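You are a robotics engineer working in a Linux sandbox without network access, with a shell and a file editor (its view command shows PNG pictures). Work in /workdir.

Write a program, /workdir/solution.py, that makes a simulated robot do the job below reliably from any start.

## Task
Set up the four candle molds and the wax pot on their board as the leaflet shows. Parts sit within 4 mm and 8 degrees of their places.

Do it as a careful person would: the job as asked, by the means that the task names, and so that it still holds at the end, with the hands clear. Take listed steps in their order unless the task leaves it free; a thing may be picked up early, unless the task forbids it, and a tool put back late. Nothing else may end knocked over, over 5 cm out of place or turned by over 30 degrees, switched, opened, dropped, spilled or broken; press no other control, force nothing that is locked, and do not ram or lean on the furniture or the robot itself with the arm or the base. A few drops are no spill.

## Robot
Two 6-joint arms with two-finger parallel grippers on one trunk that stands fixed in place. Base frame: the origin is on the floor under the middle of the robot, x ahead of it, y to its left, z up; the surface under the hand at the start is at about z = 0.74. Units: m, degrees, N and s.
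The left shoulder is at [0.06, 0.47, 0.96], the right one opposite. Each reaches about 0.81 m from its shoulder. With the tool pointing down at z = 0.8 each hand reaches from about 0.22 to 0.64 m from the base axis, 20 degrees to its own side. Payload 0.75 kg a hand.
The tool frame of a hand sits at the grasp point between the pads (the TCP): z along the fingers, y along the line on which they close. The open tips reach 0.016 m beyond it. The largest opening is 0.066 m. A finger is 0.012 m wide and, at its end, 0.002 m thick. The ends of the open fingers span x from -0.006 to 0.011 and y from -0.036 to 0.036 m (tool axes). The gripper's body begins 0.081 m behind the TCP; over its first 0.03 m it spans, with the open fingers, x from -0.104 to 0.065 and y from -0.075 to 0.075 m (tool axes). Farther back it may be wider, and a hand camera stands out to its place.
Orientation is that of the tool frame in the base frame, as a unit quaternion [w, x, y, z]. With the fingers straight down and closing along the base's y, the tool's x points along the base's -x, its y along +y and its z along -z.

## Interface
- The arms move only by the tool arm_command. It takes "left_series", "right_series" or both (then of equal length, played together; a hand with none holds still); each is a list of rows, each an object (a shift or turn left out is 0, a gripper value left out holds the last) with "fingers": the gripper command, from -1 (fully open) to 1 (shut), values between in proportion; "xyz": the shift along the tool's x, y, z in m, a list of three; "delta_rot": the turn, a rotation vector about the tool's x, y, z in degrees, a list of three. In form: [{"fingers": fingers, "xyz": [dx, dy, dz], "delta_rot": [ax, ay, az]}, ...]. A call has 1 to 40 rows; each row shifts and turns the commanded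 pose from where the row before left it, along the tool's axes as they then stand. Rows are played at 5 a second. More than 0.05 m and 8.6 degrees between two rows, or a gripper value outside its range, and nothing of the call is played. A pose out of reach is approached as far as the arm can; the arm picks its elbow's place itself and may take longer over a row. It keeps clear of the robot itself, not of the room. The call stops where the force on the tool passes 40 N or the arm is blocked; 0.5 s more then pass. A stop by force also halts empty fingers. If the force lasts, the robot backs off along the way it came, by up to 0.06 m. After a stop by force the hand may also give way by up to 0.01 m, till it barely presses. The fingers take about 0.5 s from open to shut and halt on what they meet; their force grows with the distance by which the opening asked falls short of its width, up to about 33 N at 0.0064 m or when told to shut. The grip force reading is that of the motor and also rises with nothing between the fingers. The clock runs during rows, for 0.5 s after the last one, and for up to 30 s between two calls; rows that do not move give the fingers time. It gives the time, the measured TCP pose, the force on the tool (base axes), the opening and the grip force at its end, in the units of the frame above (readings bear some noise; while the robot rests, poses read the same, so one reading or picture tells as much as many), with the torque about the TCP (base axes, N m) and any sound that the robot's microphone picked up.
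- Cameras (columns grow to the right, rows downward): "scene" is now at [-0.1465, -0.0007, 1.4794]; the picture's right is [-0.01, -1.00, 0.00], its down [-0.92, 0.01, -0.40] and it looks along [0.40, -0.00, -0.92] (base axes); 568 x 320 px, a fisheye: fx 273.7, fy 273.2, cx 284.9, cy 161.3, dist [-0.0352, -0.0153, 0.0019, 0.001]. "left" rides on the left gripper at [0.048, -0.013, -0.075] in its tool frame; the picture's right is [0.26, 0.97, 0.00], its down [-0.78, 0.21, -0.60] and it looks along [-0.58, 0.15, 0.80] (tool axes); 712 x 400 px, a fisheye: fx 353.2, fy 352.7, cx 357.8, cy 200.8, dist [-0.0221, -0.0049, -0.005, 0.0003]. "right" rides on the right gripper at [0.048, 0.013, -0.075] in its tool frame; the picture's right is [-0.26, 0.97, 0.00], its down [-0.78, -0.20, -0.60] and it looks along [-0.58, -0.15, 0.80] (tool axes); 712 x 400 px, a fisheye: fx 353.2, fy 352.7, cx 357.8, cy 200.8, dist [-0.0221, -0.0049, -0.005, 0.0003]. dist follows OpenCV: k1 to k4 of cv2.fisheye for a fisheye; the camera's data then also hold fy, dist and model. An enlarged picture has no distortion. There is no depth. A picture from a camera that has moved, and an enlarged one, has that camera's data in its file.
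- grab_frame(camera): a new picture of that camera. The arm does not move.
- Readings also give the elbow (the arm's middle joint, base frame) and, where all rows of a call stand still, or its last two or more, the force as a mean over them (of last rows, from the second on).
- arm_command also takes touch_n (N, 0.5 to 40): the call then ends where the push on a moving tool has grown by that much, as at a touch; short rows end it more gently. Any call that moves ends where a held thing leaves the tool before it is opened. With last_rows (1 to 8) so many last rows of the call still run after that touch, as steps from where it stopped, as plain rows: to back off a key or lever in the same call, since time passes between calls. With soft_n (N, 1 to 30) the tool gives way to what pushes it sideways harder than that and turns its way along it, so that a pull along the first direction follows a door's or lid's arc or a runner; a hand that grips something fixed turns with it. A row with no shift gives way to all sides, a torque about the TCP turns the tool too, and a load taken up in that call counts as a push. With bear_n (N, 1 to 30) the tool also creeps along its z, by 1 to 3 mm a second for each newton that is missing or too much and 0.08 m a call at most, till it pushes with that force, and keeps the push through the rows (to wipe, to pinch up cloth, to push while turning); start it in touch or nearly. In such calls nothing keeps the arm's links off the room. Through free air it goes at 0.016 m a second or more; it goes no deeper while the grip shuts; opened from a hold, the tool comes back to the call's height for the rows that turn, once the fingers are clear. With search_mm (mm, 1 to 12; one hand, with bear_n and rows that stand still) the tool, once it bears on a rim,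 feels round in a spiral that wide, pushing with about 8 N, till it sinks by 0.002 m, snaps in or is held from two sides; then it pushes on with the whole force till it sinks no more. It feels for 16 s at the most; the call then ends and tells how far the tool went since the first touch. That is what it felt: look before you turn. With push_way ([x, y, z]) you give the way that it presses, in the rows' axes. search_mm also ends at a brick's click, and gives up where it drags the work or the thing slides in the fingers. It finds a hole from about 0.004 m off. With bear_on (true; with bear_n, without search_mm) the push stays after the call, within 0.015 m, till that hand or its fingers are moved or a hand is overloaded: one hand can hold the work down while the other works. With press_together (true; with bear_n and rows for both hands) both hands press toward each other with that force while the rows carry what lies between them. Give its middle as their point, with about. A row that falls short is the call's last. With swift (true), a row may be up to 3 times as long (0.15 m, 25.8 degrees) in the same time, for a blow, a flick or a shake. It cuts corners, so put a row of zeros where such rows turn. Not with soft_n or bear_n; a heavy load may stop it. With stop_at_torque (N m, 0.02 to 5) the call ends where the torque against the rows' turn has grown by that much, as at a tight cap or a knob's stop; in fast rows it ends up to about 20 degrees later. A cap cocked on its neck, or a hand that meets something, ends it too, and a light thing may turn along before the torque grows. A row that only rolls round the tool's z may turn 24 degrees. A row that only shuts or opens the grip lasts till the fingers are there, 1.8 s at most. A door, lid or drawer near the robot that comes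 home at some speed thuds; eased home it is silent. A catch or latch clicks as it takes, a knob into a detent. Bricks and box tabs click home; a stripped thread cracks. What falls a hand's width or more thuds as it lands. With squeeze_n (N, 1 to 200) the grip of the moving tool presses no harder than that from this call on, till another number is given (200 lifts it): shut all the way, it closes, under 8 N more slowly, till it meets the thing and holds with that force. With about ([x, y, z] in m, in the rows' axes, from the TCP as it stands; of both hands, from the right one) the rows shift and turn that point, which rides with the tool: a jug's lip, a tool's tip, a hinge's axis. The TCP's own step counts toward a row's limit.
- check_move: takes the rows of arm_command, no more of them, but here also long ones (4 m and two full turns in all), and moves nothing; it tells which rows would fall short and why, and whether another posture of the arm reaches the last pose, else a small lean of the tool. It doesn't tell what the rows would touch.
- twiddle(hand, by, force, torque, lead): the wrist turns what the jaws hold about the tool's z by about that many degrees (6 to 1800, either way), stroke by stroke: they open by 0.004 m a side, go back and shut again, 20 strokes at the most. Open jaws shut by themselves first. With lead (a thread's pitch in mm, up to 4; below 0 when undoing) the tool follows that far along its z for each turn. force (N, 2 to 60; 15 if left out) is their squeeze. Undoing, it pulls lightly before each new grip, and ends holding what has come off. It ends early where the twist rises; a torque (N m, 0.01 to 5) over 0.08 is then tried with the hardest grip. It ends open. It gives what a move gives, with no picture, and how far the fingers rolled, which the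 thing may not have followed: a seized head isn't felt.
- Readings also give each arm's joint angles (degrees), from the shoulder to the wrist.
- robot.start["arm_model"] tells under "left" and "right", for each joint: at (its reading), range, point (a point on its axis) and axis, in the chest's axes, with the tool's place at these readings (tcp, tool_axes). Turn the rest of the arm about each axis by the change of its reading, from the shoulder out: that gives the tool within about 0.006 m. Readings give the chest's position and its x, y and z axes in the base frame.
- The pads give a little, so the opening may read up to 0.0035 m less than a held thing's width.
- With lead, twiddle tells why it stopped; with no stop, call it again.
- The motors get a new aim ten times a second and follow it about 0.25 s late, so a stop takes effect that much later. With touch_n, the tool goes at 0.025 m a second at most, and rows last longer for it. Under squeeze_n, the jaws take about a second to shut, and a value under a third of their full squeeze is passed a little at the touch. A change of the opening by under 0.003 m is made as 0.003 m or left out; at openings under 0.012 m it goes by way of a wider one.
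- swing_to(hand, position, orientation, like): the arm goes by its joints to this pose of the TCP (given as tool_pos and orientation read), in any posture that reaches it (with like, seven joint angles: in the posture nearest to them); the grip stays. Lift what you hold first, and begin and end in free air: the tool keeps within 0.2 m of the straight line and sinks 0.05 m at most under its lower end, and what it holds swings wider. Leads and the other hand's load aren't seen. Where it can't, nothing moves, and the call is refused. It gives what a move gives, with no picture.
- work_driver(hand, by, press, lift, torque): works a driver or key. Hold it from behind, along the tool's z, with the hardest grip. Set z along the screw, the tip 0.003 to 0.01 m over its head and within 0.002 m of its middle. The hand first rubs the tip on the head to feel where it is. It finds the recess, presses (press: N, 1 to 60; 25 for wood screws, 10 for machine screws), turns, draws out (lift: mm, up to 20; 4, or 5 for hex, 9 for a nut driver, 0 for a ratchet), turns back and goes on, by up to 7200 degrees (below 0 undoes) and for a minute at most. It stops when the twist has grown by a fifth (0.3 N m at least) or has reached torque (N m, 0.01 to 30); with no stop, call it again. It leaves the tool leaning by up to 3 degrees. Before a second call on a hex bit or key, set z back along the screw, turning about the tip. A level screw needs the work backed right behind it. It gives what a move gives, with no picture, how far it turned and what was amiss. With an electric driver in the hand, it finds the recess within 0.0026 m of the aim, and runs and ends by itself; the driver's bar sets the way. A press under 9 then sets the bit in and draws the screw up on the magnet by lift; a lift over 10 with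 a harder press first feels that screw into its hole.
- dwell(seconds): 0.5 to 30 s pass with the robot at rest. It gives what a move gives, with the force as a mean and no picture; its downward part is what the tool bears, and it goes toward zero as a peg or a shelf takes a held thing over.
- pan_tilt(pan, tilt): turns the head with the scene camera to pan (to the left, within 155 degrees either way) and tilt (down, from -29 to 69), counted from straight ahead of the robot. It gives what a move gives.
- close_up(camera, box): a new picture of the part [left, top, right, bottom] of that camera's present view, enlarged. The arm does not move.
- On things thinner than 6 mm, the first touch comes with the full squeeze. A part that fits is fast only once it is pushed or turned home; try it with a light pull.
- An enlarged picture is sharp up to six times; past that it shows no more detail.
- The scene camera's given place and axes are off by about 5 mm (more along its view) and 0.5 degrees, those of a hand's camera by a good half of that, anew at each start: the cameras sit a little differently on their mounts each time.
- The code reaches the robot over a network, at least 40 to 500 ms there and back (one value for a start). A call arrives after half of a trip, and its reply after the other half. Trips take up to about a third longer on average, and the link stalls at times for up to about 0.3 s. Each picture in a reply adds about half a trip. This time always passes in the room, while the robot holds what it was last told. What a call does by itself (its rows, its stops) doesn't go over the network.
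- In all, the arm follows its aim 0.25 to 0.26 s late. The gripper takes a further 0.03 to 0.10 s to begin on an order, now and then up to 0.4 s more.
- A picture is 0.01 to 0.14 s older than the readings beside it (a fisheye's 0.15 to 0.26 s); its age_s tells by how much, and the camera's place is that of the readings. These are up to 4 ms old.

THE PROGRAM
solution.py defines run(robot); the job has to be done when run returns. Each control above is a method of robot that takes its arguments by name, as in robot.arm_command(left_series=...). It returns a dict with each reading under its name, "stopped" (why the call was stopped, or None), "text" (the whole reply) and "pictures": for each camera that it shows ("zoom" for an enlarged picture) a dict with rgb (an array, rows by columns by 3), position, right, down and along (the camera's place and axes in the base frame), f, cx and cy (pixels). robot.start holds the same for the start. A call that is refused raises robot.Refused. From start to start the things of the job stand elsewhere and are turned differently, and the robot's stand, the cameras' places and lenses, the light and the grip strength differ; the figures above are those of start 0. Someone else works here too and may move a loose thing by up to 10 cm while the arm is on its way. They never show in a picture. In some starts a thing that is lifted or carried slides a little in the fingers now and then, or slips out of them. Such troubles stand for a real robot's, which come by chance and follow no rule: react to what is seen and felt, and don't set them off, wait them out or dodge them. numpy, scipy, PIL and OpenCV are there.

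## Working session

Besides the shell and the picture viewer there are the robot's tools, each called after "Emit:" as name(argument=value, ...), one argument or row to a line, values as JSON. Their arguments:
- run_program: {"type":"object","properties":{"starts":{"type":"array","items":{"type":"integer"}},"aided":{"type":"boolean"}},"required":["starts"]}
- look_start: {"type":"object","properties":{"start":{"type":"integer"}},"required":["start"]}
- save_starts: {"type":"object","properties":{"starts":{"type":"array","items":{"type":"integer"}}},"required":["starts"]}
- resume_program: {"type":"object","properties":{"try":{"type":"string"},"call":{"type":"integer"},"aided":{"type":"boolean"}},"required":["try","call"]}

Start 0 reads:
t: 0.0
left_tool_pos: [0.3577, 0.2688, 1.0374]
left_orientation: [-0.006, 0.001, 1.0, 0.004]
left_wrist_force: [0.4, -0.5, -0.5]
left_moment: [-0.03, 0.01, -0.02]
left_width: 0.066
left_gripper_force: 0.0
left_joint angles: [34.1, 0.7, 0.0, 93.6, 0.0, 86.6, 33.9]
left_elbow: [0.112, 0.435, 1.259]
right_tool_pos: [0.3487, -0.0466, 0.9642]
right_orientation: [-0.006, -0.002, 1.0, -0.006]
right_wrist_force: [-0.2, 0.1, 0.2]
right_moment: [-0.06, -0.03, 0.02]
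right_width: 0.066
right_gripper_force: 0.0
right_joint angles: [55.7, 33.8, 0.0, 58.6, 0.2, 88.7, 55.4]
right_elbow: [0.1818, -0.2911, 1.176]
chest position: [0.0001, 0.0, 0.96]
chest axes: [[1.0, 0.0, 0.0], [0.0, 1.0, 0.0], [0.0, 0.0, 1.0]]
head pan, tilt: [-0.6, 66.3]
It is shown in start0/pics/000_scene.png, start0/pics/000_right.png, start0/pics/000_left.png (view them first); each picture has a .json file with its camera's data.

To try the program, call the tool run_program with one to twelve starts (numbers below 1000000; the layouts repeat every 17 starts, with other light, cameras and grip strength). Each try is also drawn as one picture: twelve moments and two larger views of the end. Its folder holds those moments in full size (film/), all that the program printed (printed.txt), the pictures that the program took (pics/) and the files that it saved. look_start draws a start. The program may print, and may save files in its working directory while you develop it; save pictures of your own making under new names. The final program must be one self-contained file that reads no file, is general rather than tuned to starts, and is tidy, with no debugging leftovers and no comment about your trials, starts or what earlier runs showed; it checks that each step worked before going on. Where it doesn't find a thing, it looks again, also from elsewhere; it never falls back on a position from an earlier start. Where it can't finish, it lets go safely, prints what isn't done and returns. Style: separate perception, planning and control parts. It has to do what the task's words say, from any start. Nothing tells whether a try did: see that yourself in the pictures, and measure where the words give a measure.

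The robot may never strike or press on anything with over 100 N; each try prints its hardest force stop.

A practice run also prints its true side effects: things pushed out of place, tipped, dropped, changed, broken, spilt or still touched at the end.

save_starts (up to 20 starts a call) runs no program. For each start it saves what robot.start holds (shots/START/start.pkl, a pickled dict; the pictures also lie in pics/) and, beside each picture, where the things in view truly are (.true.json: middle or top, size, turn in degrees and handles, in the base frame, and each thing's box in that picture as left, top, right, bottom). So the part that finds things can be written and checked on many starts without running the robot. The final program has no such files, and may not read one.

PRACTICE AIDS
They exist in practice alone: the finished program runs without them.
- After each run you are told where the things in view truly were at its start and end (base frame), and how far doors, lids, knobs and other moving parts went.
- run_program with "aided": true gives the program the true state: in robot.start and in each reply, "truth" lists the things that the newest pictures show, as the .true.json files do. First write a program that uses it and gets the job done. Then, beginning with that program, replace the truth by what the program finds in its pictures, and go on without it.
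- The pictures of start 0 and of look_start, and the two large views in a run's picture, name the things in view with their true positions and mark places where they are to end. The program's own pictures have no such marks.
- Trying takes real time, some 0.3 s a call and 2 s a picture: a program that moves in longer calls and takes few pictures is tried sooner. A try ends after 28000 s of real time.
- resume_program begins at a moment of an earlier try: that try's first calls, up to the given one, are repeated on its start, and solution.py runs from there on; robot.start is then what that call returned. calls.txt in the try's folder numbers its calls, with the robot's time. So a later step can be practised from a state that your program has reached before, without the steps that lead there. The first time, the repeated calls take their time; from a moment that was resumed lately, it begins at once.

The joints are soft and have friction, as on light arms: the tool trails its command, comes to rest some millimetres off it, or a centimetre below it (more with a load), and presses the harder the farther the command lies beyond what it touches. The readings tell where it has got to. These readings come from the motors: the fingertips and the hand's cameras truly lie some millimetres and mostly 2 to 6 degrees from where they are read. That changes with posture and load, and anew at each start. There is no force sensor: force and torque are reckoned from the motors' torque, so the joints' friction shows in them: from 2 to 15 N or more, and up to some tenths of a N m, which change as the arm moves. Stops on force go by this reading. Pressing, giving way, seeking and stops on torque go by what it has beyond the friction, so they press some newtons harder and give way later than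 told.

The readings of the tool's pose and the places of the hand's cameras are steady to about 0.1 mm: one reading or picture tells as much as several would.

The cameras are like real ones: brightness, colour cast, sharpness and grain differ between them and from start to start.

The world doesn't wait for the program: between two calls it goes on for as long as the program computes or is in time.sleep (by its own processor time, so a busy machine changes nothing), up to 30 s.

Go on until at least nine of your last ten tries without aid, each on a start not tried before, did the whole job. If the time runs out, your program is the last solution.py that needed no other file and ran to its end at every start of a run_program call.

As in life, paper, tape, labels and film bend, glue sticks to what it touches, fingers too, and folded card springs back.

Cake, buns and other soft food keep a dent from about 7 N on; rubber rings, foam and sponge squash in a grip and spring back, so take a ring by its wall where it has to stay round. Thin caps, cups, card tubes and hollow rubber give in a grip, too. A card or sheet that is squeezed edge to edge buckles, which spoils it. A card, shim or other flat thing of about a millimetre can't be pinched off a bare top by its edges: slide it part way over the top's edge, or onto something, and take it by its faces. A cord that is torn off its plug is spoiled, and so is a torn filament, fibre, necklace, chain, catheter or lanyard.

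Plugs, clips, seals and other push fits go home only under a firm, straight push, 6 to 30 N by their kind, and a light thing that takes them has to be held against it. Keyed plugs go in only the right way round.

```bash
cd /workdir; ls -laR . | head -50; cat start0/pics/*.json; nproc; free -g; python3 -c "import cv2, scipy, numpy, sys; print(cv2.__version__, scipy.__version__, numpy.__version__, sys.version)"; pip list 2>/dev/null
```

```text
.:
total 16
drwxr-xr-x  4 agent agent 4096 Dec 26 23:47 .
drwxr-xr-x 22 root  root  4096 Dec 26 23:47 ..
drwxr-xr-x  2 agent agent 4096 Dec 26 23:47 pics
drwxr-xr-x  3 agent agent 4096 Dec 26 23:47 start0

./pics:
total 8
drwxr-xr-x 2 agent agent 4096 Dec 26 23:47 .
drwxr-xr-x 4 agent agent 4096 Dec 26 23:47 ..

./start0:
total 12
drwxr-xr-x 3 agent agent 4096 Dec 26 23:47 .
drwxr-xr-x 4 agent agent 4096 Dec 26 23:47 ..
drwxr-xr-x 2 agent agent 4096 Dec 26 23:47 pics

./start0/pics:
total 1064
drwxr-xr-x 2 agent agent   4096 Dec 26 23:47 .
drwxr-xr-x 3 agent agent   4096 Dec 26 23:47 ..
-rw-r--r-- 1 agent agent    275 Jan  1  1970 000_left.json
-rw-r--r-- 1 agent agent 352060 Jan  1  1970 000_left.png
-rw-r--r-- 1 agent agent    277 Jan  1  1970 000_right.json
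-rw-r--r-- 1 agent agent 443845 Jan  1  1970 000_right.png
-rw-r--r-- 1 agent agent    277 Jan  1  1970 000_scene.json
-rw-r--r-- 1 agent agent 269136 Jan  1  1970 000_scene.png
{"position": [0.3106, 0.2558, 1.1123], "right": [-0.2541, 0.9672, 0.0102], "down": [0.7835, 0.1997, 0.5884], "along": [0.5671, 0.1575, -0.8085], "f": 353.2, "cx": 357.8, "cy": 200.8, "fy": 352.7, "dist": [-0.0221, -0.0049, -0.005, 0.0003], "model": "fisheye", "age_s": 0.186}{"position": [0.301, -0.0327, 1.0392], "right": [0.2525, 0.9675, -0.0162], "down": [0.7837, -0.1947, 0.5898], "along": [0.5675, -0.1616, -0.8074], "f": 353.2, "cx": 357.8, "cy": 200.8, "fy": 352.7, "dist": [-0.0221, -0.0049, -0.005, 0.0003], "model": "fisheye", "age_s": 0.224}{"position": [-0.1465, -0.0007, 1.4794], "right": [-0.0111, -0.9999, 0.0], "down": [-0.9154, 0.0101, -0.4024], "along": [0.4024, -0.0045, -0.9154], "f": 273.7, "cx": 284.9, "cy": 161.3, "fy": 273.2, "dist": [-0.0352, -0.0153, 0.0019, 0.001], "model": "fisheye", "age_s": 0.214}2
               total        used        free      shared  buff/cache   available
Mem:               3           0           3           0           0           3
Swap:              0           0           0
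4.12.0 1.16.1 2.3.5 3.13.15 (main, Aug  5 2026, 12:25:43) [GCC 15.3.0]
```

View /workdir/start0/pics/000_scene.png

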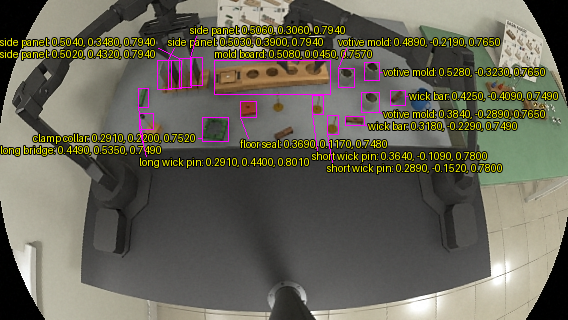

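View /workdir/start0/pics/000_right.png

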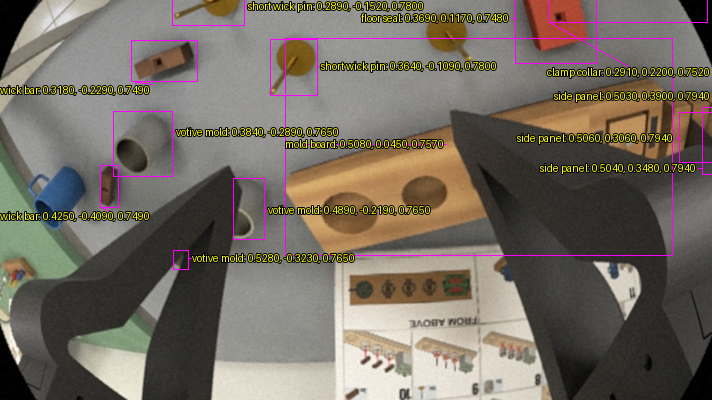

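View /workdir/start0/pics/000_left.png

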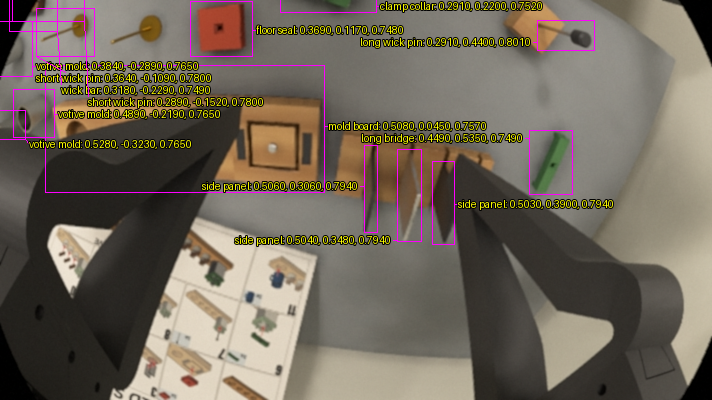

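Emit:
save_starts(
  starts=[0,1,2,3,4,5,6,7,8,9,10,11,12,13,14,15,16],
)

```text
shots/0: start.pkl, pics/000_scene.true.json, pics/000_right.true.json, pics/000_left.true.json
shots/1: start.pkl, pics/000_scene.true.json, pics/000_right.true.json, pics/000_left.true.json
shots/2: start.pkl, pics/000_scene.true.json, pics/000_right.true.json, pics/000_left.true.json
shots/3: start.pkl, pics/000_scene.true.json, pics/000_right.true.json, pics/000_left.true.json
shots/4: start.pkl, pics/000_scene.true.json, pics/000_right.true.json, pics/000_left.true.json
shots/5: start.pkl, pics/000_scene.true.json, pics/000_right.true.json, pics/000_left.true.json
shots/6: start.pkl, pics/000_scene.true.json, pics/000_right.true.json, pics/000_left.true.json
shots/7: start.pkl, pics/000_scene.true.json, pics/000_right.true.json, pics/000_left.true.json
shots/8: start.pkl, pics/000_scene.true.json, pics/000_right.true.json, pics/000_left.true.json
shots/9: start.pkl, pics/000_scene.true.json, pics/000_right.true.json, pics/000_left.true.json
shots/10: start.pkl, pics/000_scene.true.json, pics/000_right.true.json, pics/000_left.true.json
shots/11: start.pkl, pics/000_scene.true.json, pics/000_right.true.json, pics/000_left.true.json
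shots/12: start.pkl, pics/000_scene.true.json, pics/000_right.true.json, pics/000_left.true.json
shots/13: start.pkl, pics/000_scene.true.json, pics/000_right.true.json, pics/000_left.true.json
shots/14: start.pkl, pics/000_scene.true.json, pics/000_right.true.json, pics/000_left.true.json
shots/15: start.pkl, pics/000_scene.true.json, pics/000_right.true.json, pics/000_left.true.json
shots/16: start.pkl, pics/000_scene.true.json, pics/000_right.true.json, pics/000_left.true.json
```

Emit:
look_start(
  start=1,
)

```text
t: 0.0
left_tool_pos: [0.3669, 0.1996, 1.0176]
left_orientation: [-0.005, 0.001, 1.0, 0.005]
left_wrist_force: [0.8, 0.5, 0.4]
left_moment: [-0.01, 0.01, 0.01]
left_width: 0.0661
left_gripper_force: 0.1
left_joint angles: [41.4, 10.6, 0.0, 84.5, 0.0, 85.8, 41.2]
left_elbow: [0.145, 0.3949, 1.2441]
right_tool_pos: [0.3153, -0.1592, 1.0782]
right_orientation: [-0.004, -0.003, 1.0, -0.005]
right_wrist_force: [0.3, -0.6, 0.2]
right_moment: [0.02, 0.01, 0.02]
right_width: 0.0661
right_gripper_force: 0.1
right_joint angles: [50.6, 9.1, 0.0, 74.9, 0.0, 96.8, 50.3]
right_elbow: [0.1281, -0.388, 1.247]
chest position: [0.0001, 0.0001, 0.96]
chest axes: [[1.0, 0.0004, 0.0], [-0.0004, 1.0, 0.0], [0.0, 0.0, 1.0]]
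head pan, tilt: [-1.4, 47.9]
pictures: runs/002_start1/pics/000_scene.png, runs/002_start1/pics/000_right.png, runs/002_start1/pics/000_left.png
```

```bash
cd /workdir; ls shots/0 shots/0/pics; cat shots/0/pics/000_scene.true.json; echo; python3 -c "
import pickle
d=pickle.load(open('shots/0/start.pkl','rb'))
for k,v in d.items():
    if k=='pictures':
        for c,p in v.items():
            print(c,{a:(b if a!='rgb' else b.shape) for a,b in p.items()})
    else: print(k,v)
"
```

```text
shots/0:
pics
start.pkl

shots/0/pics:
000_left.json
000_left.png
000_left.true.json
000_right.json
000_right.png
000_right.true.json
000_scene.json
000_scene.png
000_scene.true.json
{"time_s": 0.0, "things": [{"name": "mold board", "centre": [0.508, 0.045, 0.757], "size": [0.4, 0.1, 0.034], "yaw": -84.0, "tilt": 0, "foot_top_z": [0.74, 0.774], "box": [214, 60, 330, 94]}, {"name": "floor seal", "centre": [0.369, 0.117, 0.748], "size": [0.049, 0.049, 0.016], "yaw": -171.0, "tilt": 0, "foot_top_z": [0.74, 0.756], "box": [240, 101, 256, 117]}, {"name": "side panel", "centre": [0.502, 0.432, 0.794], "size": [0.059, 0.004, 0.1], "yaw": 2.0, "tilt": 0, "foot_top_z": [0.744, 0.844], "box": [157, 60, 171, 89]}, {"name": "side panel", "centre": [0.503, 0.39, 0.794], "size": [0.049, 0.004, 0.1], "yaw": 2.0, "tilt": 0, "foot_top_z": [0.744, 0.844], "box": [168, 60, 181, 88]}, {"name": "side panel", "centre": [0.504, 0.348, 0.794], "size": [0.059, 0.004, 0.1], "yaw": 2.0, "tilt": 0, "foot_top_z": [0.744, 0.844], "box": [179, 58, 191, 87]}, {"name": "side panel", "centre": [0.506, 0.306, 0.794], "size": [0.049, 0.004, 0.1], "yaw": 2.0, "tilt": 0, "foot_top_z": [0.744, 0.844], "box": [190, 57, 202, 85]}, {"name": "clamp collar", "centre": [0.291, 0.22, 0.752], "size": [0.069, 0.069, 0.024], "yaw":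 -100.0, "tilt": 0, "foot_top_z": [0.74, 0.764], "box": [202, 117, 228, 141]}, {"name": "long bridge", "centre": [0.449, 0.535, 0.749], "size": [0.08, 0.016, 0.018], "yaw": -179.0, "tilt": 0, "foot_top_z": [0.74, 0.758], "box": [138, 88, 148, 107]}, {"name": "long wick pin", "centre": [0.291, 0.44, 0.801], "size": [0.014, 0.014, 0.115], "yaw": -110.0, "tilt": 1, "foot_top_z": [0.744, 0.859], "box": [139, 113, 153, 129]}, {"name": "votive mold", "centre": [0.384, -0.289, 0.765], "size": [0.046, 0.046, 0.05], "yaw": 55.0, "tilt": 0, "foot_top_z": [0.74, 0.79], "box": [361, 92, 379, 112]}, {"name": "short wick pin", "centre": [0.364, -0.109, 0.78], "size": [0.034, 0.034, 0.08], "yaw": -2.0, "tilt": 0, "foot_top_z": [0.74, 0.82], "box": [312, 95, 323, 114]}, {"name": "wick bar", "centre": [0.318, -0.229, 0.749], "size": [0.058, 0.016, 0.018], "yaw": -96.0, "tilt": 0, "foot_top_z": [0.74, 0.758], "box": [345, 116, 364, 125]}, {"name": "votive mold", "centre": [0.528, -0.323, 0.765], "size": [0.046, 0.046, 0.05], "yaw": -150.0, "tilt": 0, "foot_top_z": [0.74, 0.79], "box": [364, 62, 379, 80]}, {"name": "short wick pin", "centre": [0.289, -0.152, 0.78], "size": [0.034, 0.034, 0.08], "yaw": -134.0, "tilt": 0, "foot_top_z": [0.74, 0.82], "box": [327, 115, 338, 134]}, {"name": "wick bar", "centre": [0.425, -0.409, 0.749], "size": [0.058, 0.016, 0.018], "yaw": -49.0, "tilt": 0, "foot_top_z": [0.74, 0.758], "box": [390, 90, 405, 105]}, {"name": "votive mold", "centre": [0.489, -0.219, 0.765], "size": [0.046, 0.046, 0.05], "yaw": 165.0, "tilt": 0, "foot_top_z": [0.74, 0.79], "box": [338, 68, 354, 87]}]}
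stopped None
text t: 0.0
left_tool_pos: [0.3577, 0.2688, 1.0374]
left_orientation: [-0.006, 0.001, 1.0, 0.004]
left_wrist_force: [0.4, -0.5, -0.5]
left_moment: [-0.03, 0.01, -0.02]
left_width: 0.066
left_gripper_force: 0.0
left_joint angles: [34.1, 0.7, 0.0, 93.6, 0.0, 86.6, 33.9]
left_elbow: [0.112, 0.435, 1.259]
right_tool_pos: [0.3487, -0.0466, 0.9642]
right_orientation: [-0.006, -0.002, 1.0, -0.006]
right_wrist_force: [-0.2, 0.1, 0.2]
right_moment: [-0.06, -0.03, 0.02]
right_width: 0.066
right_gripper_force: 0.0
right_joint angles: [55.7, 33.8, 0.0, 58.6, 0.2, 88.7, 55.4]
right_elbow: [0.1818, -0.2911, 1.176]
chest position: [0.0001, 0.0, 0.96]
chest axes: [[1.0, 0.0, 0.0], [0.0, 1.0, 0.0], [0.0, 0.0, 1.0]]
head pan, tilt: [-0.6, 66.3]
t 0.0
left_tool_pos [0.3577, 0.2688, 1.0374]
left_orientation [-0.006, 0.001, 1.0, 0.004]
left_wrist_force [0.4, -0.5, -0.5]
left_moment [-0.03, 0.01, -0.02]
left_width 0.066
left_gripper_force 0.0
left_joint angles [34.1, 0.7, 0.0, 93.6, 0.0, 86.6, 33.9]
left_elbow [0.112, 0.435, 1.259]
right_tool_pos [0.3487, -0.0466, 0.9642]
right_orientation [-0.006, -0.002, 1.0, -0.006]
right_wrist_force [-0.2, 0.1, 0.2]
right_moment [-0.06, -0.03, 0.02]
right_width 0.066
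right_gripper_force 0.0
right_joint angles [55.7, 33.8, 0.0, 58.6, 0.2, 88.7, 55.4]
right_elbow [0.1818, -0.2911, 1.176]
chest position [0.0001, 0.0, 0.96]
chest axes [[1.0, 0.0, 0.0], [0.0, 1.0, 0.0], [0.0, 0.0, 1.0]]
head pan, tilt [-0.6, 66.3]
scene {'position': array([-1.4650e-01, -7.0000e-04,  1.4794e+00]), 'right': array([-0.0111, -0.9999,  0.    ]), 'down': array([-0.9154,  0.0101, -0.4024]), 'along': array([ 0.4024, -0.0045, -0.9154]), 'f': 273.7, 'cx': 284.9, 'cy': 161.3, 'fy': 273.2, 'dist': array([-0.0352, -0.0153,  0.0019,  0.001 ]), 'model': 'fisheye', 'age_s': 0.214, 'rgb': (320, 568, 3)}
right {'position': array([ 0.301 , -0.0327,  1.0392]), 'right': array([ 0.2525,  0.9675, -0.0162]), 'down': array([ 0.7837, -0.1947,  0.5898]), 'along': array([ 0.5675, -0.1616, -0.8074]), 'f': 353.2, 'cx': 357.8, 'cy': 200.8, 'fy': 352.7, 'dist': array([-0.0221, -0.0049, -0.005 ,  0.0003]), 'model': 'fisheye', 'age_s': 0.224, 'rgb': (400, 712, 3)}
left {'position': array([0.3106, 0.2558, 1.1123]), 'right': array([-0.2541,  0.9672,  0.0102]), 'down': array([0.7835, 0.1997, 0.5884]), 'along': array([ 0.5671,  0.1575, -0.8085]), 'f': 353.2, 'cx': 357.8, 'cy': 200.8, 'fy': 352.7, 'dist': array([-0.0221, -0.0049, -0.005 ,  0.0003]), 'model': 'fisheye', 'age_s': 0.186, 'rgb': (400, 712, 3)}
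arm_model {'left': {'at': [34.06, 0.65, 0.0, 93.62, 0.04, 86.61, 33.94], 'range': [[-175.0, 175.0], [-104.0, 70.0], [0.0, 0.0], [2.0, 178.0], [-175.0, 175.0], [-105.0, 126.0], [-175.0, 175.0]], 'point': [[0.06, 0.47, -0.048], [0.06, 0.47, 0.0], [0.06, 0.47, 0.0], [0.1122, 0.4347, 0.2993], [0.2774, 0.323, 0.2844], [0.36, 0.2672, 0.277], [0.3586, 0.268, 0.1722]], 'axis': [[0.0, 0.0, -1.0], [0.5601, 0.8284, 0.0], [0.0, 0.0, 0.0], [0.5601, 0.8284, 0.0], [-0.8261, 0.5585, 0.0745], [0.56, 0.8285, -0.0007], [0.0131, -0.008, 0.9999]], 'slides': [False, False, False, False, False, False, False], 'tcp': [0.3575, 0.2688, 0.0772], 'tool_axes': [[-0.9999, 0.0012, 0.0123], [0.0013, 1.0, 0.008], [-0.0123, 0.008, -0.9999]]}, 'right': {'at': [55.65, 33.76, 0.0, 58.59, 0.2, 88.66, 55.38], 'range': [[-175.0, 175.0], [-104.0, 70.0], [0.0, 0.0], [2.0, 178.0], [-175.0, 175.0], [-105.0, 126.0], [-175.0, 175.0]], 'point': [[0.06, -0.47, -0.0481], [0.06, -0.47, 0.0], [0.06, -0.47, 0.0], [0.182, -0.2915, 0.2163], [0.2947, -0.1265, 0.2081], [0.3511, -0.044, 0.204], [0.3498, -0.0453, 0.0993]], 'axis': [[0.0, 0.0, 1.0], [-0.8256, 0.5642, 0.0], [0.0, 0.0, 0.0], [-0.8256, 0.5642, 0.0], [0.5637, 0.8249, -0.041], [-0.8255, 0.5643, 0.0035], [-0.0129, -0.0126, -0.9998]], 'slides': [False, False, False, False, False, False, False], 'tcp': [0.3486, -0.0465, 0.0043], 'tool_axes': [[-0.9999, -0.0038, 0.0121], [-0.0039, 0.9999, -0.0126], [-0.0121, -0.0126, -0.9998]]}}
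```

View /workdir/runs/002_start1/pics/000_scene.png

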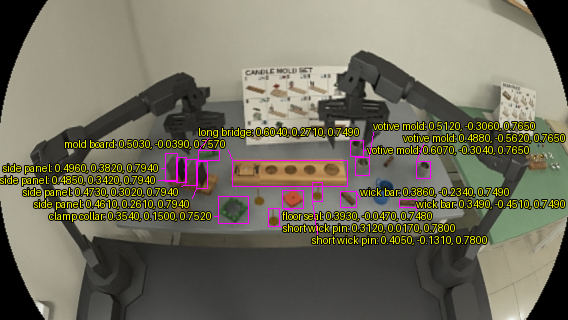

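```bash
cd /workdir; cat > solution.py <<'EOF'
import numpy as np, pickle
from PIL import Image
def run(robot):
    print(robot.start.keys())
    print([m for m in dir(robot) if not m.startswith('_')])
    r = robot.arm_command(right_series=[{"xyz":[0.02,-0.04,0]}]*4, left_series=[{"xyz":[0.02,0.04,0]}]*4)
    print(r['text']); print(r.keys()); print(r['pictures'].keys())
    r = robot.close_up(camera="scene", box=[235,55,375,130])
    print(r['text']); print({k:(v if k!='rgb' else v.shape) for k,v in r['pictures']['zoom'].items()})
    r = robot.close_up(camera="scene", box=[240,60,310,120])
    r = robot.close_up(camera="scene", box=[300,60,370,120])
    r = robot.close_up(camera="scene", box=[140,130,300,240])
    r = robot.close_up(camera="scene", box=[280,130,440,240])
    print(r.get('truth'))
EOF
```

```text
(no output)
```

Emit:
run_program(
  starts=[1],
  aided=true,
)

```text
start 1: the program ran to its end; ended at 5 s after 6 calls; force stops 0; side effects: none; picture: runs/003_start1/film.png
truly, at the start (base frame, m): mold board middle [0.503, -0.039, 0.757], turned -92.0 degrees; floor seal middle [0.393, -0.047, 0.748], turned -55.0 degrees; side panel middle [0.496, 0.382, 0.794], turned -16.0 degrees; side panel middle [0.485, 0.342, 0.794], turned -16.0 degrees; side panel middle [0.473, 0.302, 0.794], turned -16.0 degrees; side panel middle [0.461, 0.261, 0.794], turned -16.0 degrees; clamp collar middle [0.354, 0.15, 0.752], turned 56.0 degrees; long bridge middle [0.604, 0.271, 0.749], turned -76.0 degrees; long wick pin middle [0.349, 0.328, 0.801], turned -116.0 degrees; votive mold middle [0.607, -0.304, 0.765], turned 132.0 degrees; short wick pin middle [0.312, 0.017, 0.78], turned 155.0 degrees; wick bar middle [0.386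, -0.234, 0.749], turned -146.0 degrees; votive mold middle [0.488, -0.562, 0.765], turned -113.0 degrees; short wick pin middle [0.405, -0.131, 0.78], turned -47.0 degrees; wick bar middle [0.349, -0.451, 0.749], turned 83.0 degrees; votive mold middle [0.512, -0.306, 0.765], turned -113.0 degrees
truly, at the end (base frame, m): mold board middle [0.503, -0.039, 0.757], turned -92.0 degrees; floor seal middle [0.393, -0.047, 0.748], turned -55.0 degrees; side panel middle [0.496, 0.382, 0.794], turned -16.0 degrees; side panel middle [0.485, 0.342, 0.794], turned -16.0 degrees; side panel middle [0.473, 0.302, 0.794], turned -16.0 degrees; side panel middle [0.461, 0.261, 0.794], turned -16.0 degrees; clamp collar middle [0.354, 0.15, 0.752], turned 56.0 degrees; long bridge middle [0.604, 0.271, 0.749], turned -76.0 degrees; long wick pin middle [0.349, 0.328, 0.801], turned -116.0 degrees; votive mold middle [0.607, -0.304, 0.765], turned 132.0 degrees; short wick pin middle [0.312, 0.017, 0.78], turned 155.0 degrees; wick bar middle [0.386, -0.234, 0.749], turned -146.0 degrees; votive mold middle [0.488, -0.562, 0.765], turned -113.0 degrees; short wick pin middle [0.405, -0.131, 0.78], turned -47.0 degrees; wick bar middle [0.349, -0.451, 0.749], turned 83.0 degrees; votive mold middle [0.512, -0.306, 0.765], turned -113.0 degrees
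 ,  1.5024]), 'right': array([-0.0248, -0.9997,  0.    ]), 'down': array([-0.7419,  0.0184, -0.6702]), 'along': array([ 0.67  , -0.0166, -0.7421]), 'f': 1010.8, 'cx': 198.2, 'cy': 560.4, 'age_s': 0.191, 'rgb': (568, 568, 3)}
[{'name': 'mold board', 'centre': [0.503, -0.039, 0.757], 'size': [0.4, 0.1, 0.034], 'yaw': -92.0, 'tilt': 0, 'foot_top_z': [0.74, 0.774]}, {'name': 'floor seal', 'centre': [0.393, -0.047, 0.748], 'size': [0.049, 0.049, 0.016], 'yaw': -55.0, 'tilt': 0, 'foot_top_z': [0.74, 0.756]}, {'name': 'side panel', 'centre': [0.496, 0.382, 0.794], 'size': [0.059, 0.004, 0.1], 'yaw': -16.0, 'tilt': 0, 'foot_top_z': [0.744, 0.844]}, {'name': 'side panel', 'centre': [0.485, 0.342, 0.794], 'size': [0.049, 0.004, 0.1], 'yaw': -16.0, 'tilt': 0, 'foot_top_z': [0.744, 0.844]}, {'name': 'side panel', 'centre': [0.473, 0.302, 0.794], 'size': [0.059, 0.004, 0.1], 'yaw': -16.0, 'tilt': 0, 'foot_top_z': [0.744, 0.844]}, {'name': 'side panel', 'centre': [0.461, 0.261, 0.794], 'size': [0.049, 0.004, 0.1], 'yaw': -16.0, 'tilt': 0, 'foot_top_z': [0.744, 0.844]}, {'name': 'clamp collar', 'centre': [0.354, 0.15, 0.752], 'size': [0.069, 0.069, 0.024], 'yaw': 56.0, 'tilt': 0, 'foot_top_z': [0.74, 0.764]}, {'name': 'long bridge', 'centre': [0.604, 0.271, 0.749], 'size': [0.08, 0.016, 0.018], 'yaw': -76.0, 'tilt': 0, 'foot_top_z': [0.74, 0.758]}, {'name': 'long wick pin', 'centre': [0.349, 0.328, 0.801], 'size': [0.014, 0.014, 0.115], 'yaw': -116.0, 'tilt': 1, 'foot_top_z': [0.744, 0.859]}, {'name': 'votive mold', 'centre': [0.607, -0.304, 0.765], 'size': [0.046, 0.046, 0.05], 'yaw': 132.0, 'tilt': 0, 'foot_top_z': [0.74, 0.79]}, {'name': 'short wick pin', 'centre': [0.312, 0.017, 0.78], 'size': [0.034, 0.034, 0.08], 'yaw': 155.0, 'tilt': 0, 'foot_top_z': [0.74, 0.82]}, {'name': 'wick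 bar', 'centre': [0.386, -0.234, 0.749], 'size': [0.058, 0.016, 0.018], 'yaw': -146.0, 'tilt': 0, 'foot_top_z': [0.74, 0.758]}, {'name': 'votive mold', 'centre': [0.488, -0.562, 0.765], 'size': [0.046, 0.046, 0.05], 'yaw': -113.0, 'tilt': 0, 'foot_top_z': [0.74, 0.79]}, {'name': 'short wick pin', 'centre': [0.405, -0.131, 0.78], 'size': [0.034, 0.034, 0.08], 'yaw': -47.0, 'tilt': 0, 'foot_top_z': [0.74, 0.82]}, {'name': 'wick bar', 'centre': [0.349, -0.451, 0.749], 'size': [0.058, 0.016, 0.018], 'yaw': 83.0, 'tilt': 0, 'foot_top_z': [0.74, 0.758]}, {'name': 'votive mold', 'centre': [0.512, -0.306, 0.765], 'size': [0.046, 0.046, 0.05], 'yaw': -113.0, 'tilt': 0, 'foot_top_z': [0.74, 0.79]}]
```

```bash
cd /workdir; ls -R runs/003_start1; cat runs/003_start1/calls.txt; cut -c1-600 runs/003_start1/printed.txt
```

```text
runs/003_start1:
calls.txt
film
film.png
pics
printed.txt
solution.py

runs/003_start1/film:
00_0s.png
01_0s.png
02_0s.png
03_0s.png
04_0s.png
05_0s.png
06_5s.png
07_5s.png
08_5s.png
09_5s.png
10_5s.png
11_5s.png

runs/003_start1/pics:
000_left.json
000_left.png
000_right.json
000_right.png
000_scene.json
000_scene.png
002_zoom.json
002_zoom.png
003_zoom.json
003_zoom.png
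004_zoom.json
004_zoom.png
005_zoom.json
005_zoom.png
006_zoom.json
006_zoom.png
1 1.6 s arm_command
2 2.0 s close_up
3 2.6 s close_up
4 3.2 s close_up
5 3.8 s close_up
6 4.4 s close_up
dict_keys(['stopped', 'text', 't', 'left_tool_pos', 'left_orientation', 'left_wrist_force', 'left_moment', 'left_width', 'left_gripper_force', 'left_joint angles', 'left_elbow', 'right_tool_pos', 'right_orientation', 'right_wrist_force', 'right_moment', 'right_width', 'right_gripper_force', 'right_joint angles', 'right_elbow', 'chest position', 'chest axes', 'head pan, tilt', 'truth', 'pictures', 'arm_model'])
['Refused', 'start']
t: 1.6
left_tool_pos: [0.2899, 0.3564, 1.0207]
left_orientation: [-0.003, 0.0, 1.0, 0.003]
left_wrist_force: [2.6, -2.1, 0.9]
left_moment: [-0.09, -0.09, 0.02]
left_width: 0.0661
left_gripper_force: 0.0
left_joint angles: [26.4, -18.5, 0.0, 116.8, -0.1, 82.2, 26.4]
left_elbow: [0.025, 0.4871, 1.263]
right_tool_pos: [0.2363, -0.3161, 1.08]
right_orientation: [-0.002, -0.002, 1.0, -0.001]
right_wrist_force: [2.3, 2.6, 1.2]
right_moment: [0.06, -0.11, -0.02]
right_width: 0.0661
right_gripper_force: 0.0
right_joint angles: [41.1, -23.4, 0.0, 109.4, 0.1, 94.2, 40.8]
right_elbow: [0.012, -0.512, 1.259]
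left joints allow a turn about the tool's z of: [200.0, -150.0]
right joints allow a turn about the tool's z of: [130.0, -210.0]
chest position: [0.0001, 0.0001, 0.96]
chest axes: [[1.0, 0.0, 0.0], [0.0, 1.0, 0.0], [0.0, 0.0, 1.0]]
head pan, tilt: [-1.4, 47.9]
dict_keys(['stopped', 'text', 't', 'left_tool_pos', 'left_orientation', 'left_wrist_force', 'left_moment', 'left_width', 'left_gripper_force', 'left_joint angles', 'left_elbow', 'right_tool_pos', 'right_orientation', 'right_wrist_force', 'right_moment', 'right_width', 'right_gripper_force', 'right_joint angles', 'right_elbow', "left joints allow a turn about the tool's z of", "right joints allow a turn about the tool's z of", 'chest position', 'chest axes', 'head pan, tilt', 'truth', 'pictures'])
dict_keys([])
3.69 times; it has an f, cx and cy of its own
{'position': array([-0.1258, -0.002 ,  1.5024]), 'right': array([-0.0248, -0.9997,  0.    ]), 'down': array([-0.7419,  0.0184, -0.6702]), 'along': array([ 0.67  , -0.0166, -0.7421]), 'f': 1010.8, 'cx': 198.2, 'cy': 560.4, 'age_s': 0.191, 'rgb': (568, 568, 3)}
[{'name': 'mold board', 'centre': [0.503, -0.039, 0.757], 'size': [0.4, 0.1, 0.034], 'yaw': -92.0, 'tilt': 0, 'foot_top_z': [0.74, 0.774]}, {'name': 'floor seal', 'centre': [0.393, -0.047, 0.748], 'size': [0.049, 0.049, 0.016], 'yaw': -55.0, 'tilt': 0, 'foot_top_z': [0.74, 0.756]}, {'name': 'side panel', 'centre': [0.496, 0.382, 0.794], 'size': [0.059, 0.004, 0.1], 'yaw': -16.0, 'tilt': 0, 'foot_top_z': [0.744, 0.844]}, {'name': 'side panel', 'centre': [0.485, 0.342, 0.794], 'size': [0.049, 0.004, 0.1], 'yaw': -16.0, 'tilt': 0, 'foot_top_z': [0.744, 0.844]}, {'name': 'side panel', 'centre': [0
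```

View /workdir/runs/003_start1/film.png

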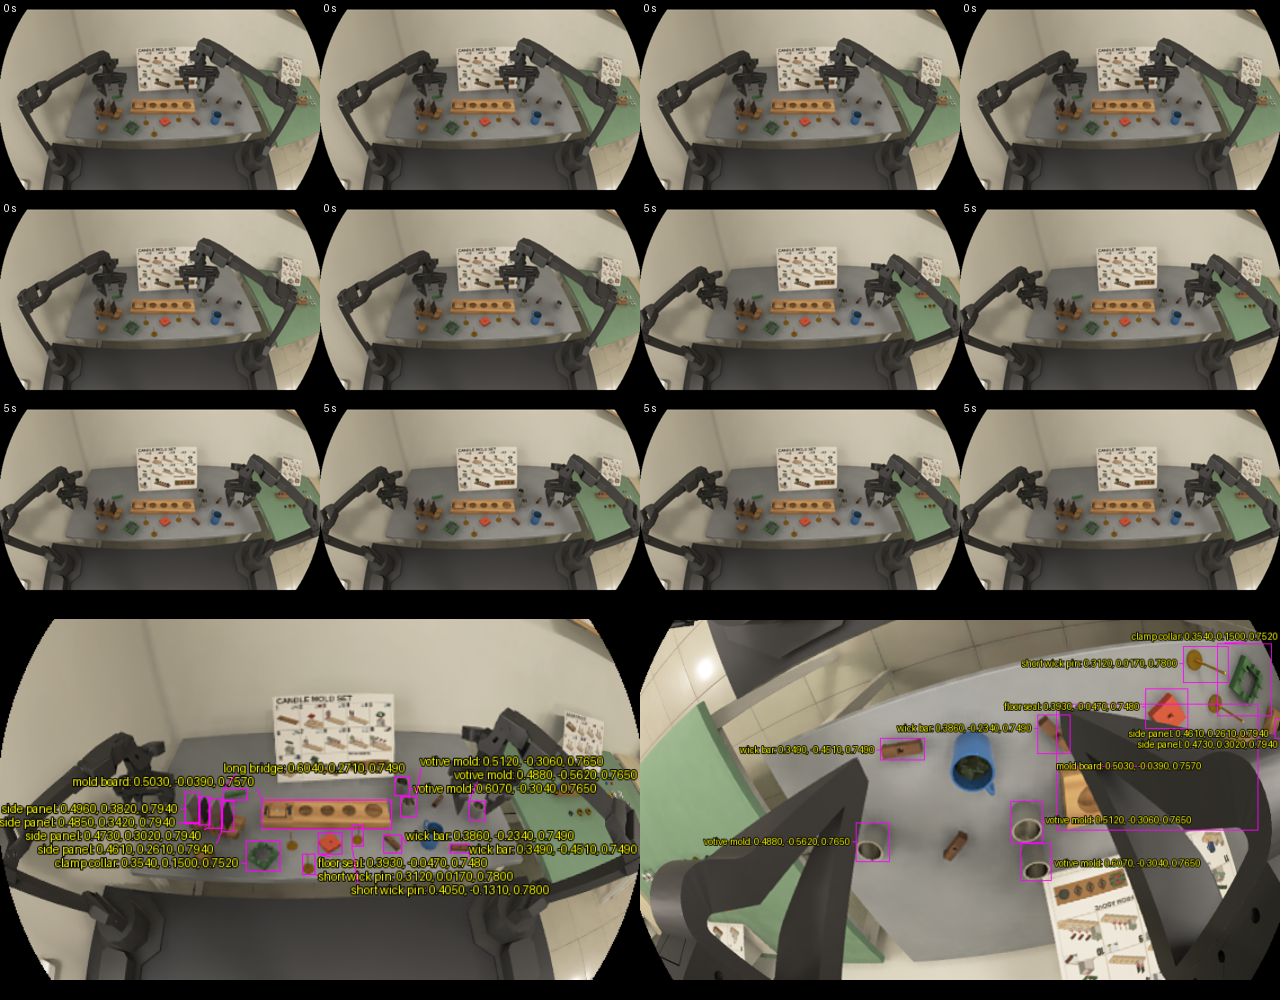

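View /workdir/runs/003_start1/pics/002_zoom.png

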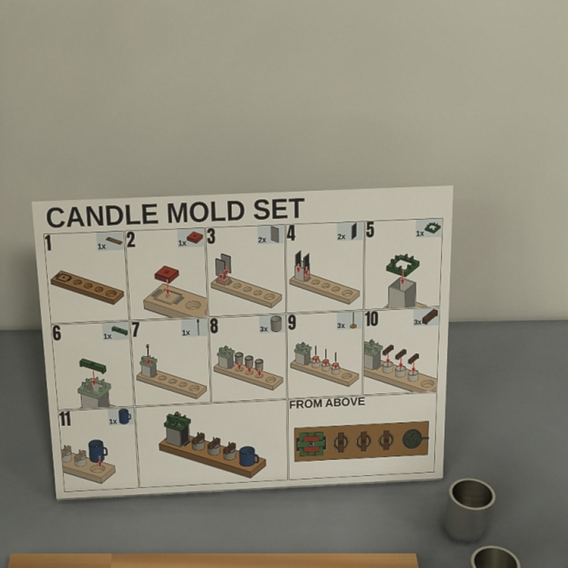

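View /workdir/runs/003_start1/pics/003_zoom.png

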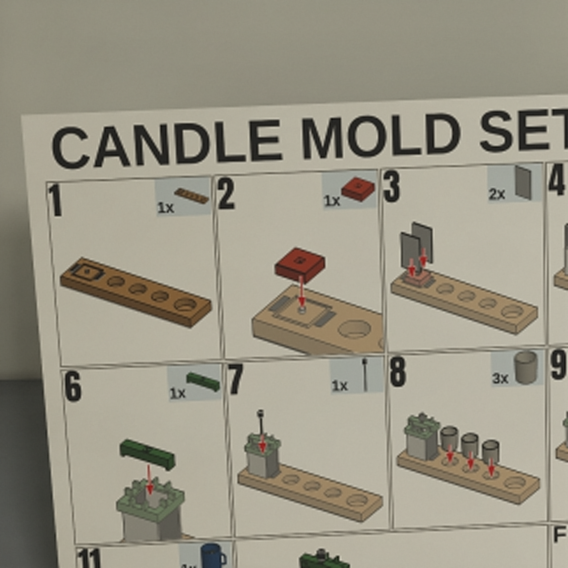

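View /workdir/runs/003_start1/pics/005_zoom.png

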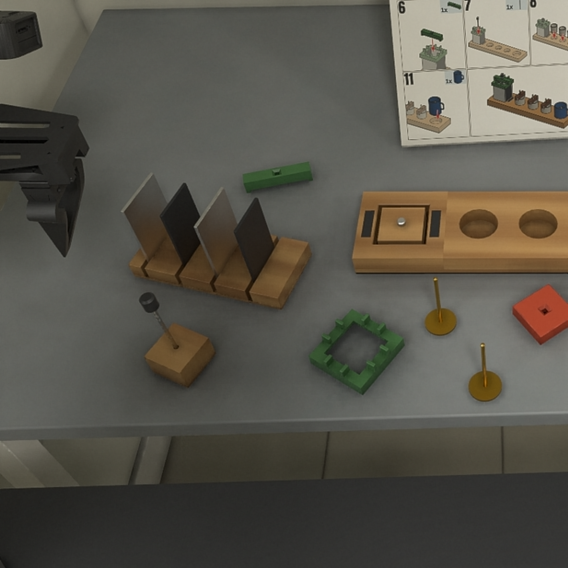

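View /workdir/runs/003_start1/pics/006_zoom.png

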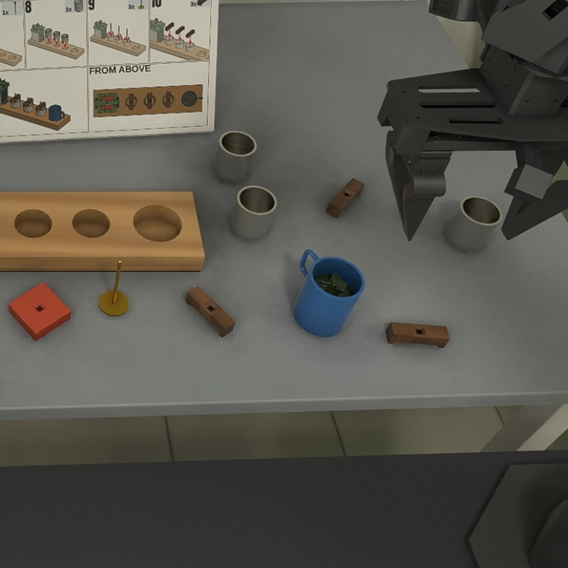

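```bash
cd /workdir; cat > solution.py <<'EOF'
import numpy as np, pickle
from scipy.spatial.transform import Rotation as Rot
def q2R(q): return Rot.from_quat([q[1],q[2],q[3],q[0]]).as_matrix()
R0=np.array([[-1,0,0],[0,1,0],[0,0,-1.]])
def Rz(a): return Rot.from_euler('z',a,degrees=True).as_matrix()
def Ry(a): return Rot.from_euler('y',a,degrees=True).as_matrix()
def rows(p0,Ra,p1,Rb,step=0.04,ang=8):
    rv=Rot.from_matrix(Ra.T@Rb).as_rotvec()
    n=int(max(1,np.ceil(np.linalg.norm(p1-p0)/step),np.ceil(np.degrees(np.linalg.norm(rv))/ang)))
    out=[];R=Ra
    for i in range(n):
        out.append({"xyz":list(R.T@(p1-p0)/n),"delta_rot":list(np.degrees(rv)/n)})
        R=R@Rot.from_rotvec(rv/n).as_matrix()
    return out
def run(robot):
    r=robot.start
    def go(h,p,R):
        nonlocal r
        r=robot.arm_command(**{h+'_series':rows(np.array(r[h+'_tool_pos']),q2R(r[h+'_orientation']),np.array(p),R)})
        print(h,p,r[h+'_tool_pos'],np.degrees(Rot.from_matrix(R.T@q2R(r[h+'_orientation'])).as_rotvec()).round(2),r['stopped'],r[h+'_wrist_force'])
    go('left',[0.3,0.4,1.0],R0)
    go('right',[0.55,-0.05,0.97],Rz(15)@Ry(-35)@R0)
    g=robot.grab_frame(camera='right')
    for b in ([250,20,450,140],[150,0,350,120],[350,0,550,120],[150,100,350,220],[350,100,550,220]):
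        robot.close_up(camera='right',box=b)
    for b in ([240,60,285,105],[275,60,320,105],[310,60,355,105],[240,85,285,130],[275,85,320,130]):
        pass
    go('right',[0.3,-0.4,1.0],R0)
    for b in ([240,75,300,135],[280,75,340,135],[240,95,300,155],[285,95,345,155]):
        robot.close_up(camera='scene',box=b)
EOF
```

```text
(no output)
```

Emit:
run_program(
  starts=[1],
)

```text
start 1: the program ran to its end; ended at 14 s after 13 calls; force stops 0; side effects: none; picture: runs/004_start1/film.png
truly, at the start (base frame, m): mold board middle [0.503, -0.039, 0.757], turned -92.0 degrees; floor seal middle [0.393, -0.047, 0.748], turned -55.0 degrees; side panel middle [0.496, 0.382, 0.794], turned -16.0 degrees; side panel middle [0.485, 0.342, 0.794], turned -16.0 degrees; side panel middle [0.473, 0.302, 0.794], turned -16.0 degrees; side panel middle [0.461, 0.261, 0.794], turned -16.0 degrees; clamp collar middle [0.354, 0.15, 0.752], turned 56.0 degrees; long bridge middle [0.604, 0.271, 0.749], turned -76.0 degrees; long wick pin middle [0.349, 0.328, 0.801], turned -116.0 degrees; votive mold middle [0.607, -0.304, 0.765], turned 132.0 degrees; short wick pin middle [0.312, 0.017, 0.78], turned 155.0 degrees; wick bar middle [0.386, -0.234, 0.749], turned -146.0 degrees; votive mold middle [0.488, -0.562, 0.765], turned -113.0 degrees; short wick pin middle [0.405, -0.131, 0.78], turned -47.0 degrees; wick bar middle [0.349, -0.451, 0.749], turned 83.0 degrees; votive mold middle [0.512, -0.306, 0.765], turned -113.0 degrees
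truly, at the end (base frame, m): mold board middle [0.503, -0.039, 0.757], turned -92.0 degrees; floor seal middle [0.393, -0.047, 0.748], turned -55.0 degrees; side panel middle [0.496, 0.382, 0.794], turned -16.0 degrees; side panel middle [0.485, 0.342, 0.794], turned -16.0 degrees; side panel middle [0.473, 0.302, 0.794], turned -16.0 degrees; side panel middle [0.461, 0.261, 0.794], turned -16.0 degrees; clamp collar middle [0.354, 0.15, 0.752], turned 56.0 degrees; long bridge middle [0.604, 0.271, 0.749], turned -76.0 degrees; long wick pin middle [0.349, 0.328, 0.801], turned -116.0 degrees; votive mold middle [0.607, -0.304, 0.765], turned 132.0 degrees; short wick pin middle [0.312, 0.017, 0.78], turned 155.0 degrees; wick bar middle [0.386, -0.234, 0.749], turned -146.0 degrees; votive mold middle [0.488, -0.562, 0.765], turned -113.0 degrees; short wick pin middle [0.405, -0.131, 0.78], turned -47.0 degrees; wick bar middle [0.349, -0.451, 0.749], turned 83.0 degrees; votive mold middle [0.512, -0.306, 0.765], turned -113.0 degrees
left [0.3, 0.4, 1.0] [0.3031, 0.3993, 1.0004] [ 0.    0.34 -0.11] None [3.2, -1.5, 1.5]
right [0.55, -0.05, 0.97] [0.5475, -0.0521, 0.9721] [0.14 0.75 0.29] None [-5.6, -5.3, -0.3]
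right [0.3, -0.4, 1.0] [0.3069, -0.4009, 0.9927] [-0.46 -0.8   0.  ] None [3.6, 0.7, 0.7]
```

```bash
cd /workdir; mkdir -p tools view; cat > tools/mont.py <<'EOF'
import sys
from PIL import Image, ImageDraw
import os
def mont(files,out,cols=2,w=None,label=True):
    ims=[Image.open(f).convert('RGB') for f in files]
    if w: ims=[i.resize((w,int(i.height*w/i.width)),Image.LANCZOS) for i in ims]
    W=max(i.width for i in ims);H=max(i.height for i in ims)
    rows=(len(ims)+cols-1)//cols
    m=Image.new('RGB',(W*cols,H*rows))
    for k,i in enumerate(ims):
        if label: ImageDraw.Draw(i).text((3,3),os.path.basename(files[k]),fill=(255,255,0))
        m.paste(i,((k%cols)*W,(k//cols)*H))
    m.save(out)
if __name__=='__main__':
    mont(sys.argv[4:],sys.argv[1],int(sys.argv[2]),int(sys.argv[3]) or None)
EOF
ls runs/004_start1/pics; python3 tools/mont.py view/a.png 2 0 runs/004_start1/pics/00[3-8]*.png
```

```text
000_left.json
000_left.png
000_right.json
000_right.png
000_scene.json
000_scene.png
003_right.json
003_right.png
004_zoom.json
004_zoom.png
006_zoom.json
006_zoom.png
007_zoom.json
007_zoom.png
008_zoom.json
008_zoom.png
009_zoom.json
009_zoom.png
012_zoom.json
012_zoom.png
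013_zoom.json
013_zoom.png
014_zoom.json
014_zoom.png
015_zoom.json
015_zoom.png
```

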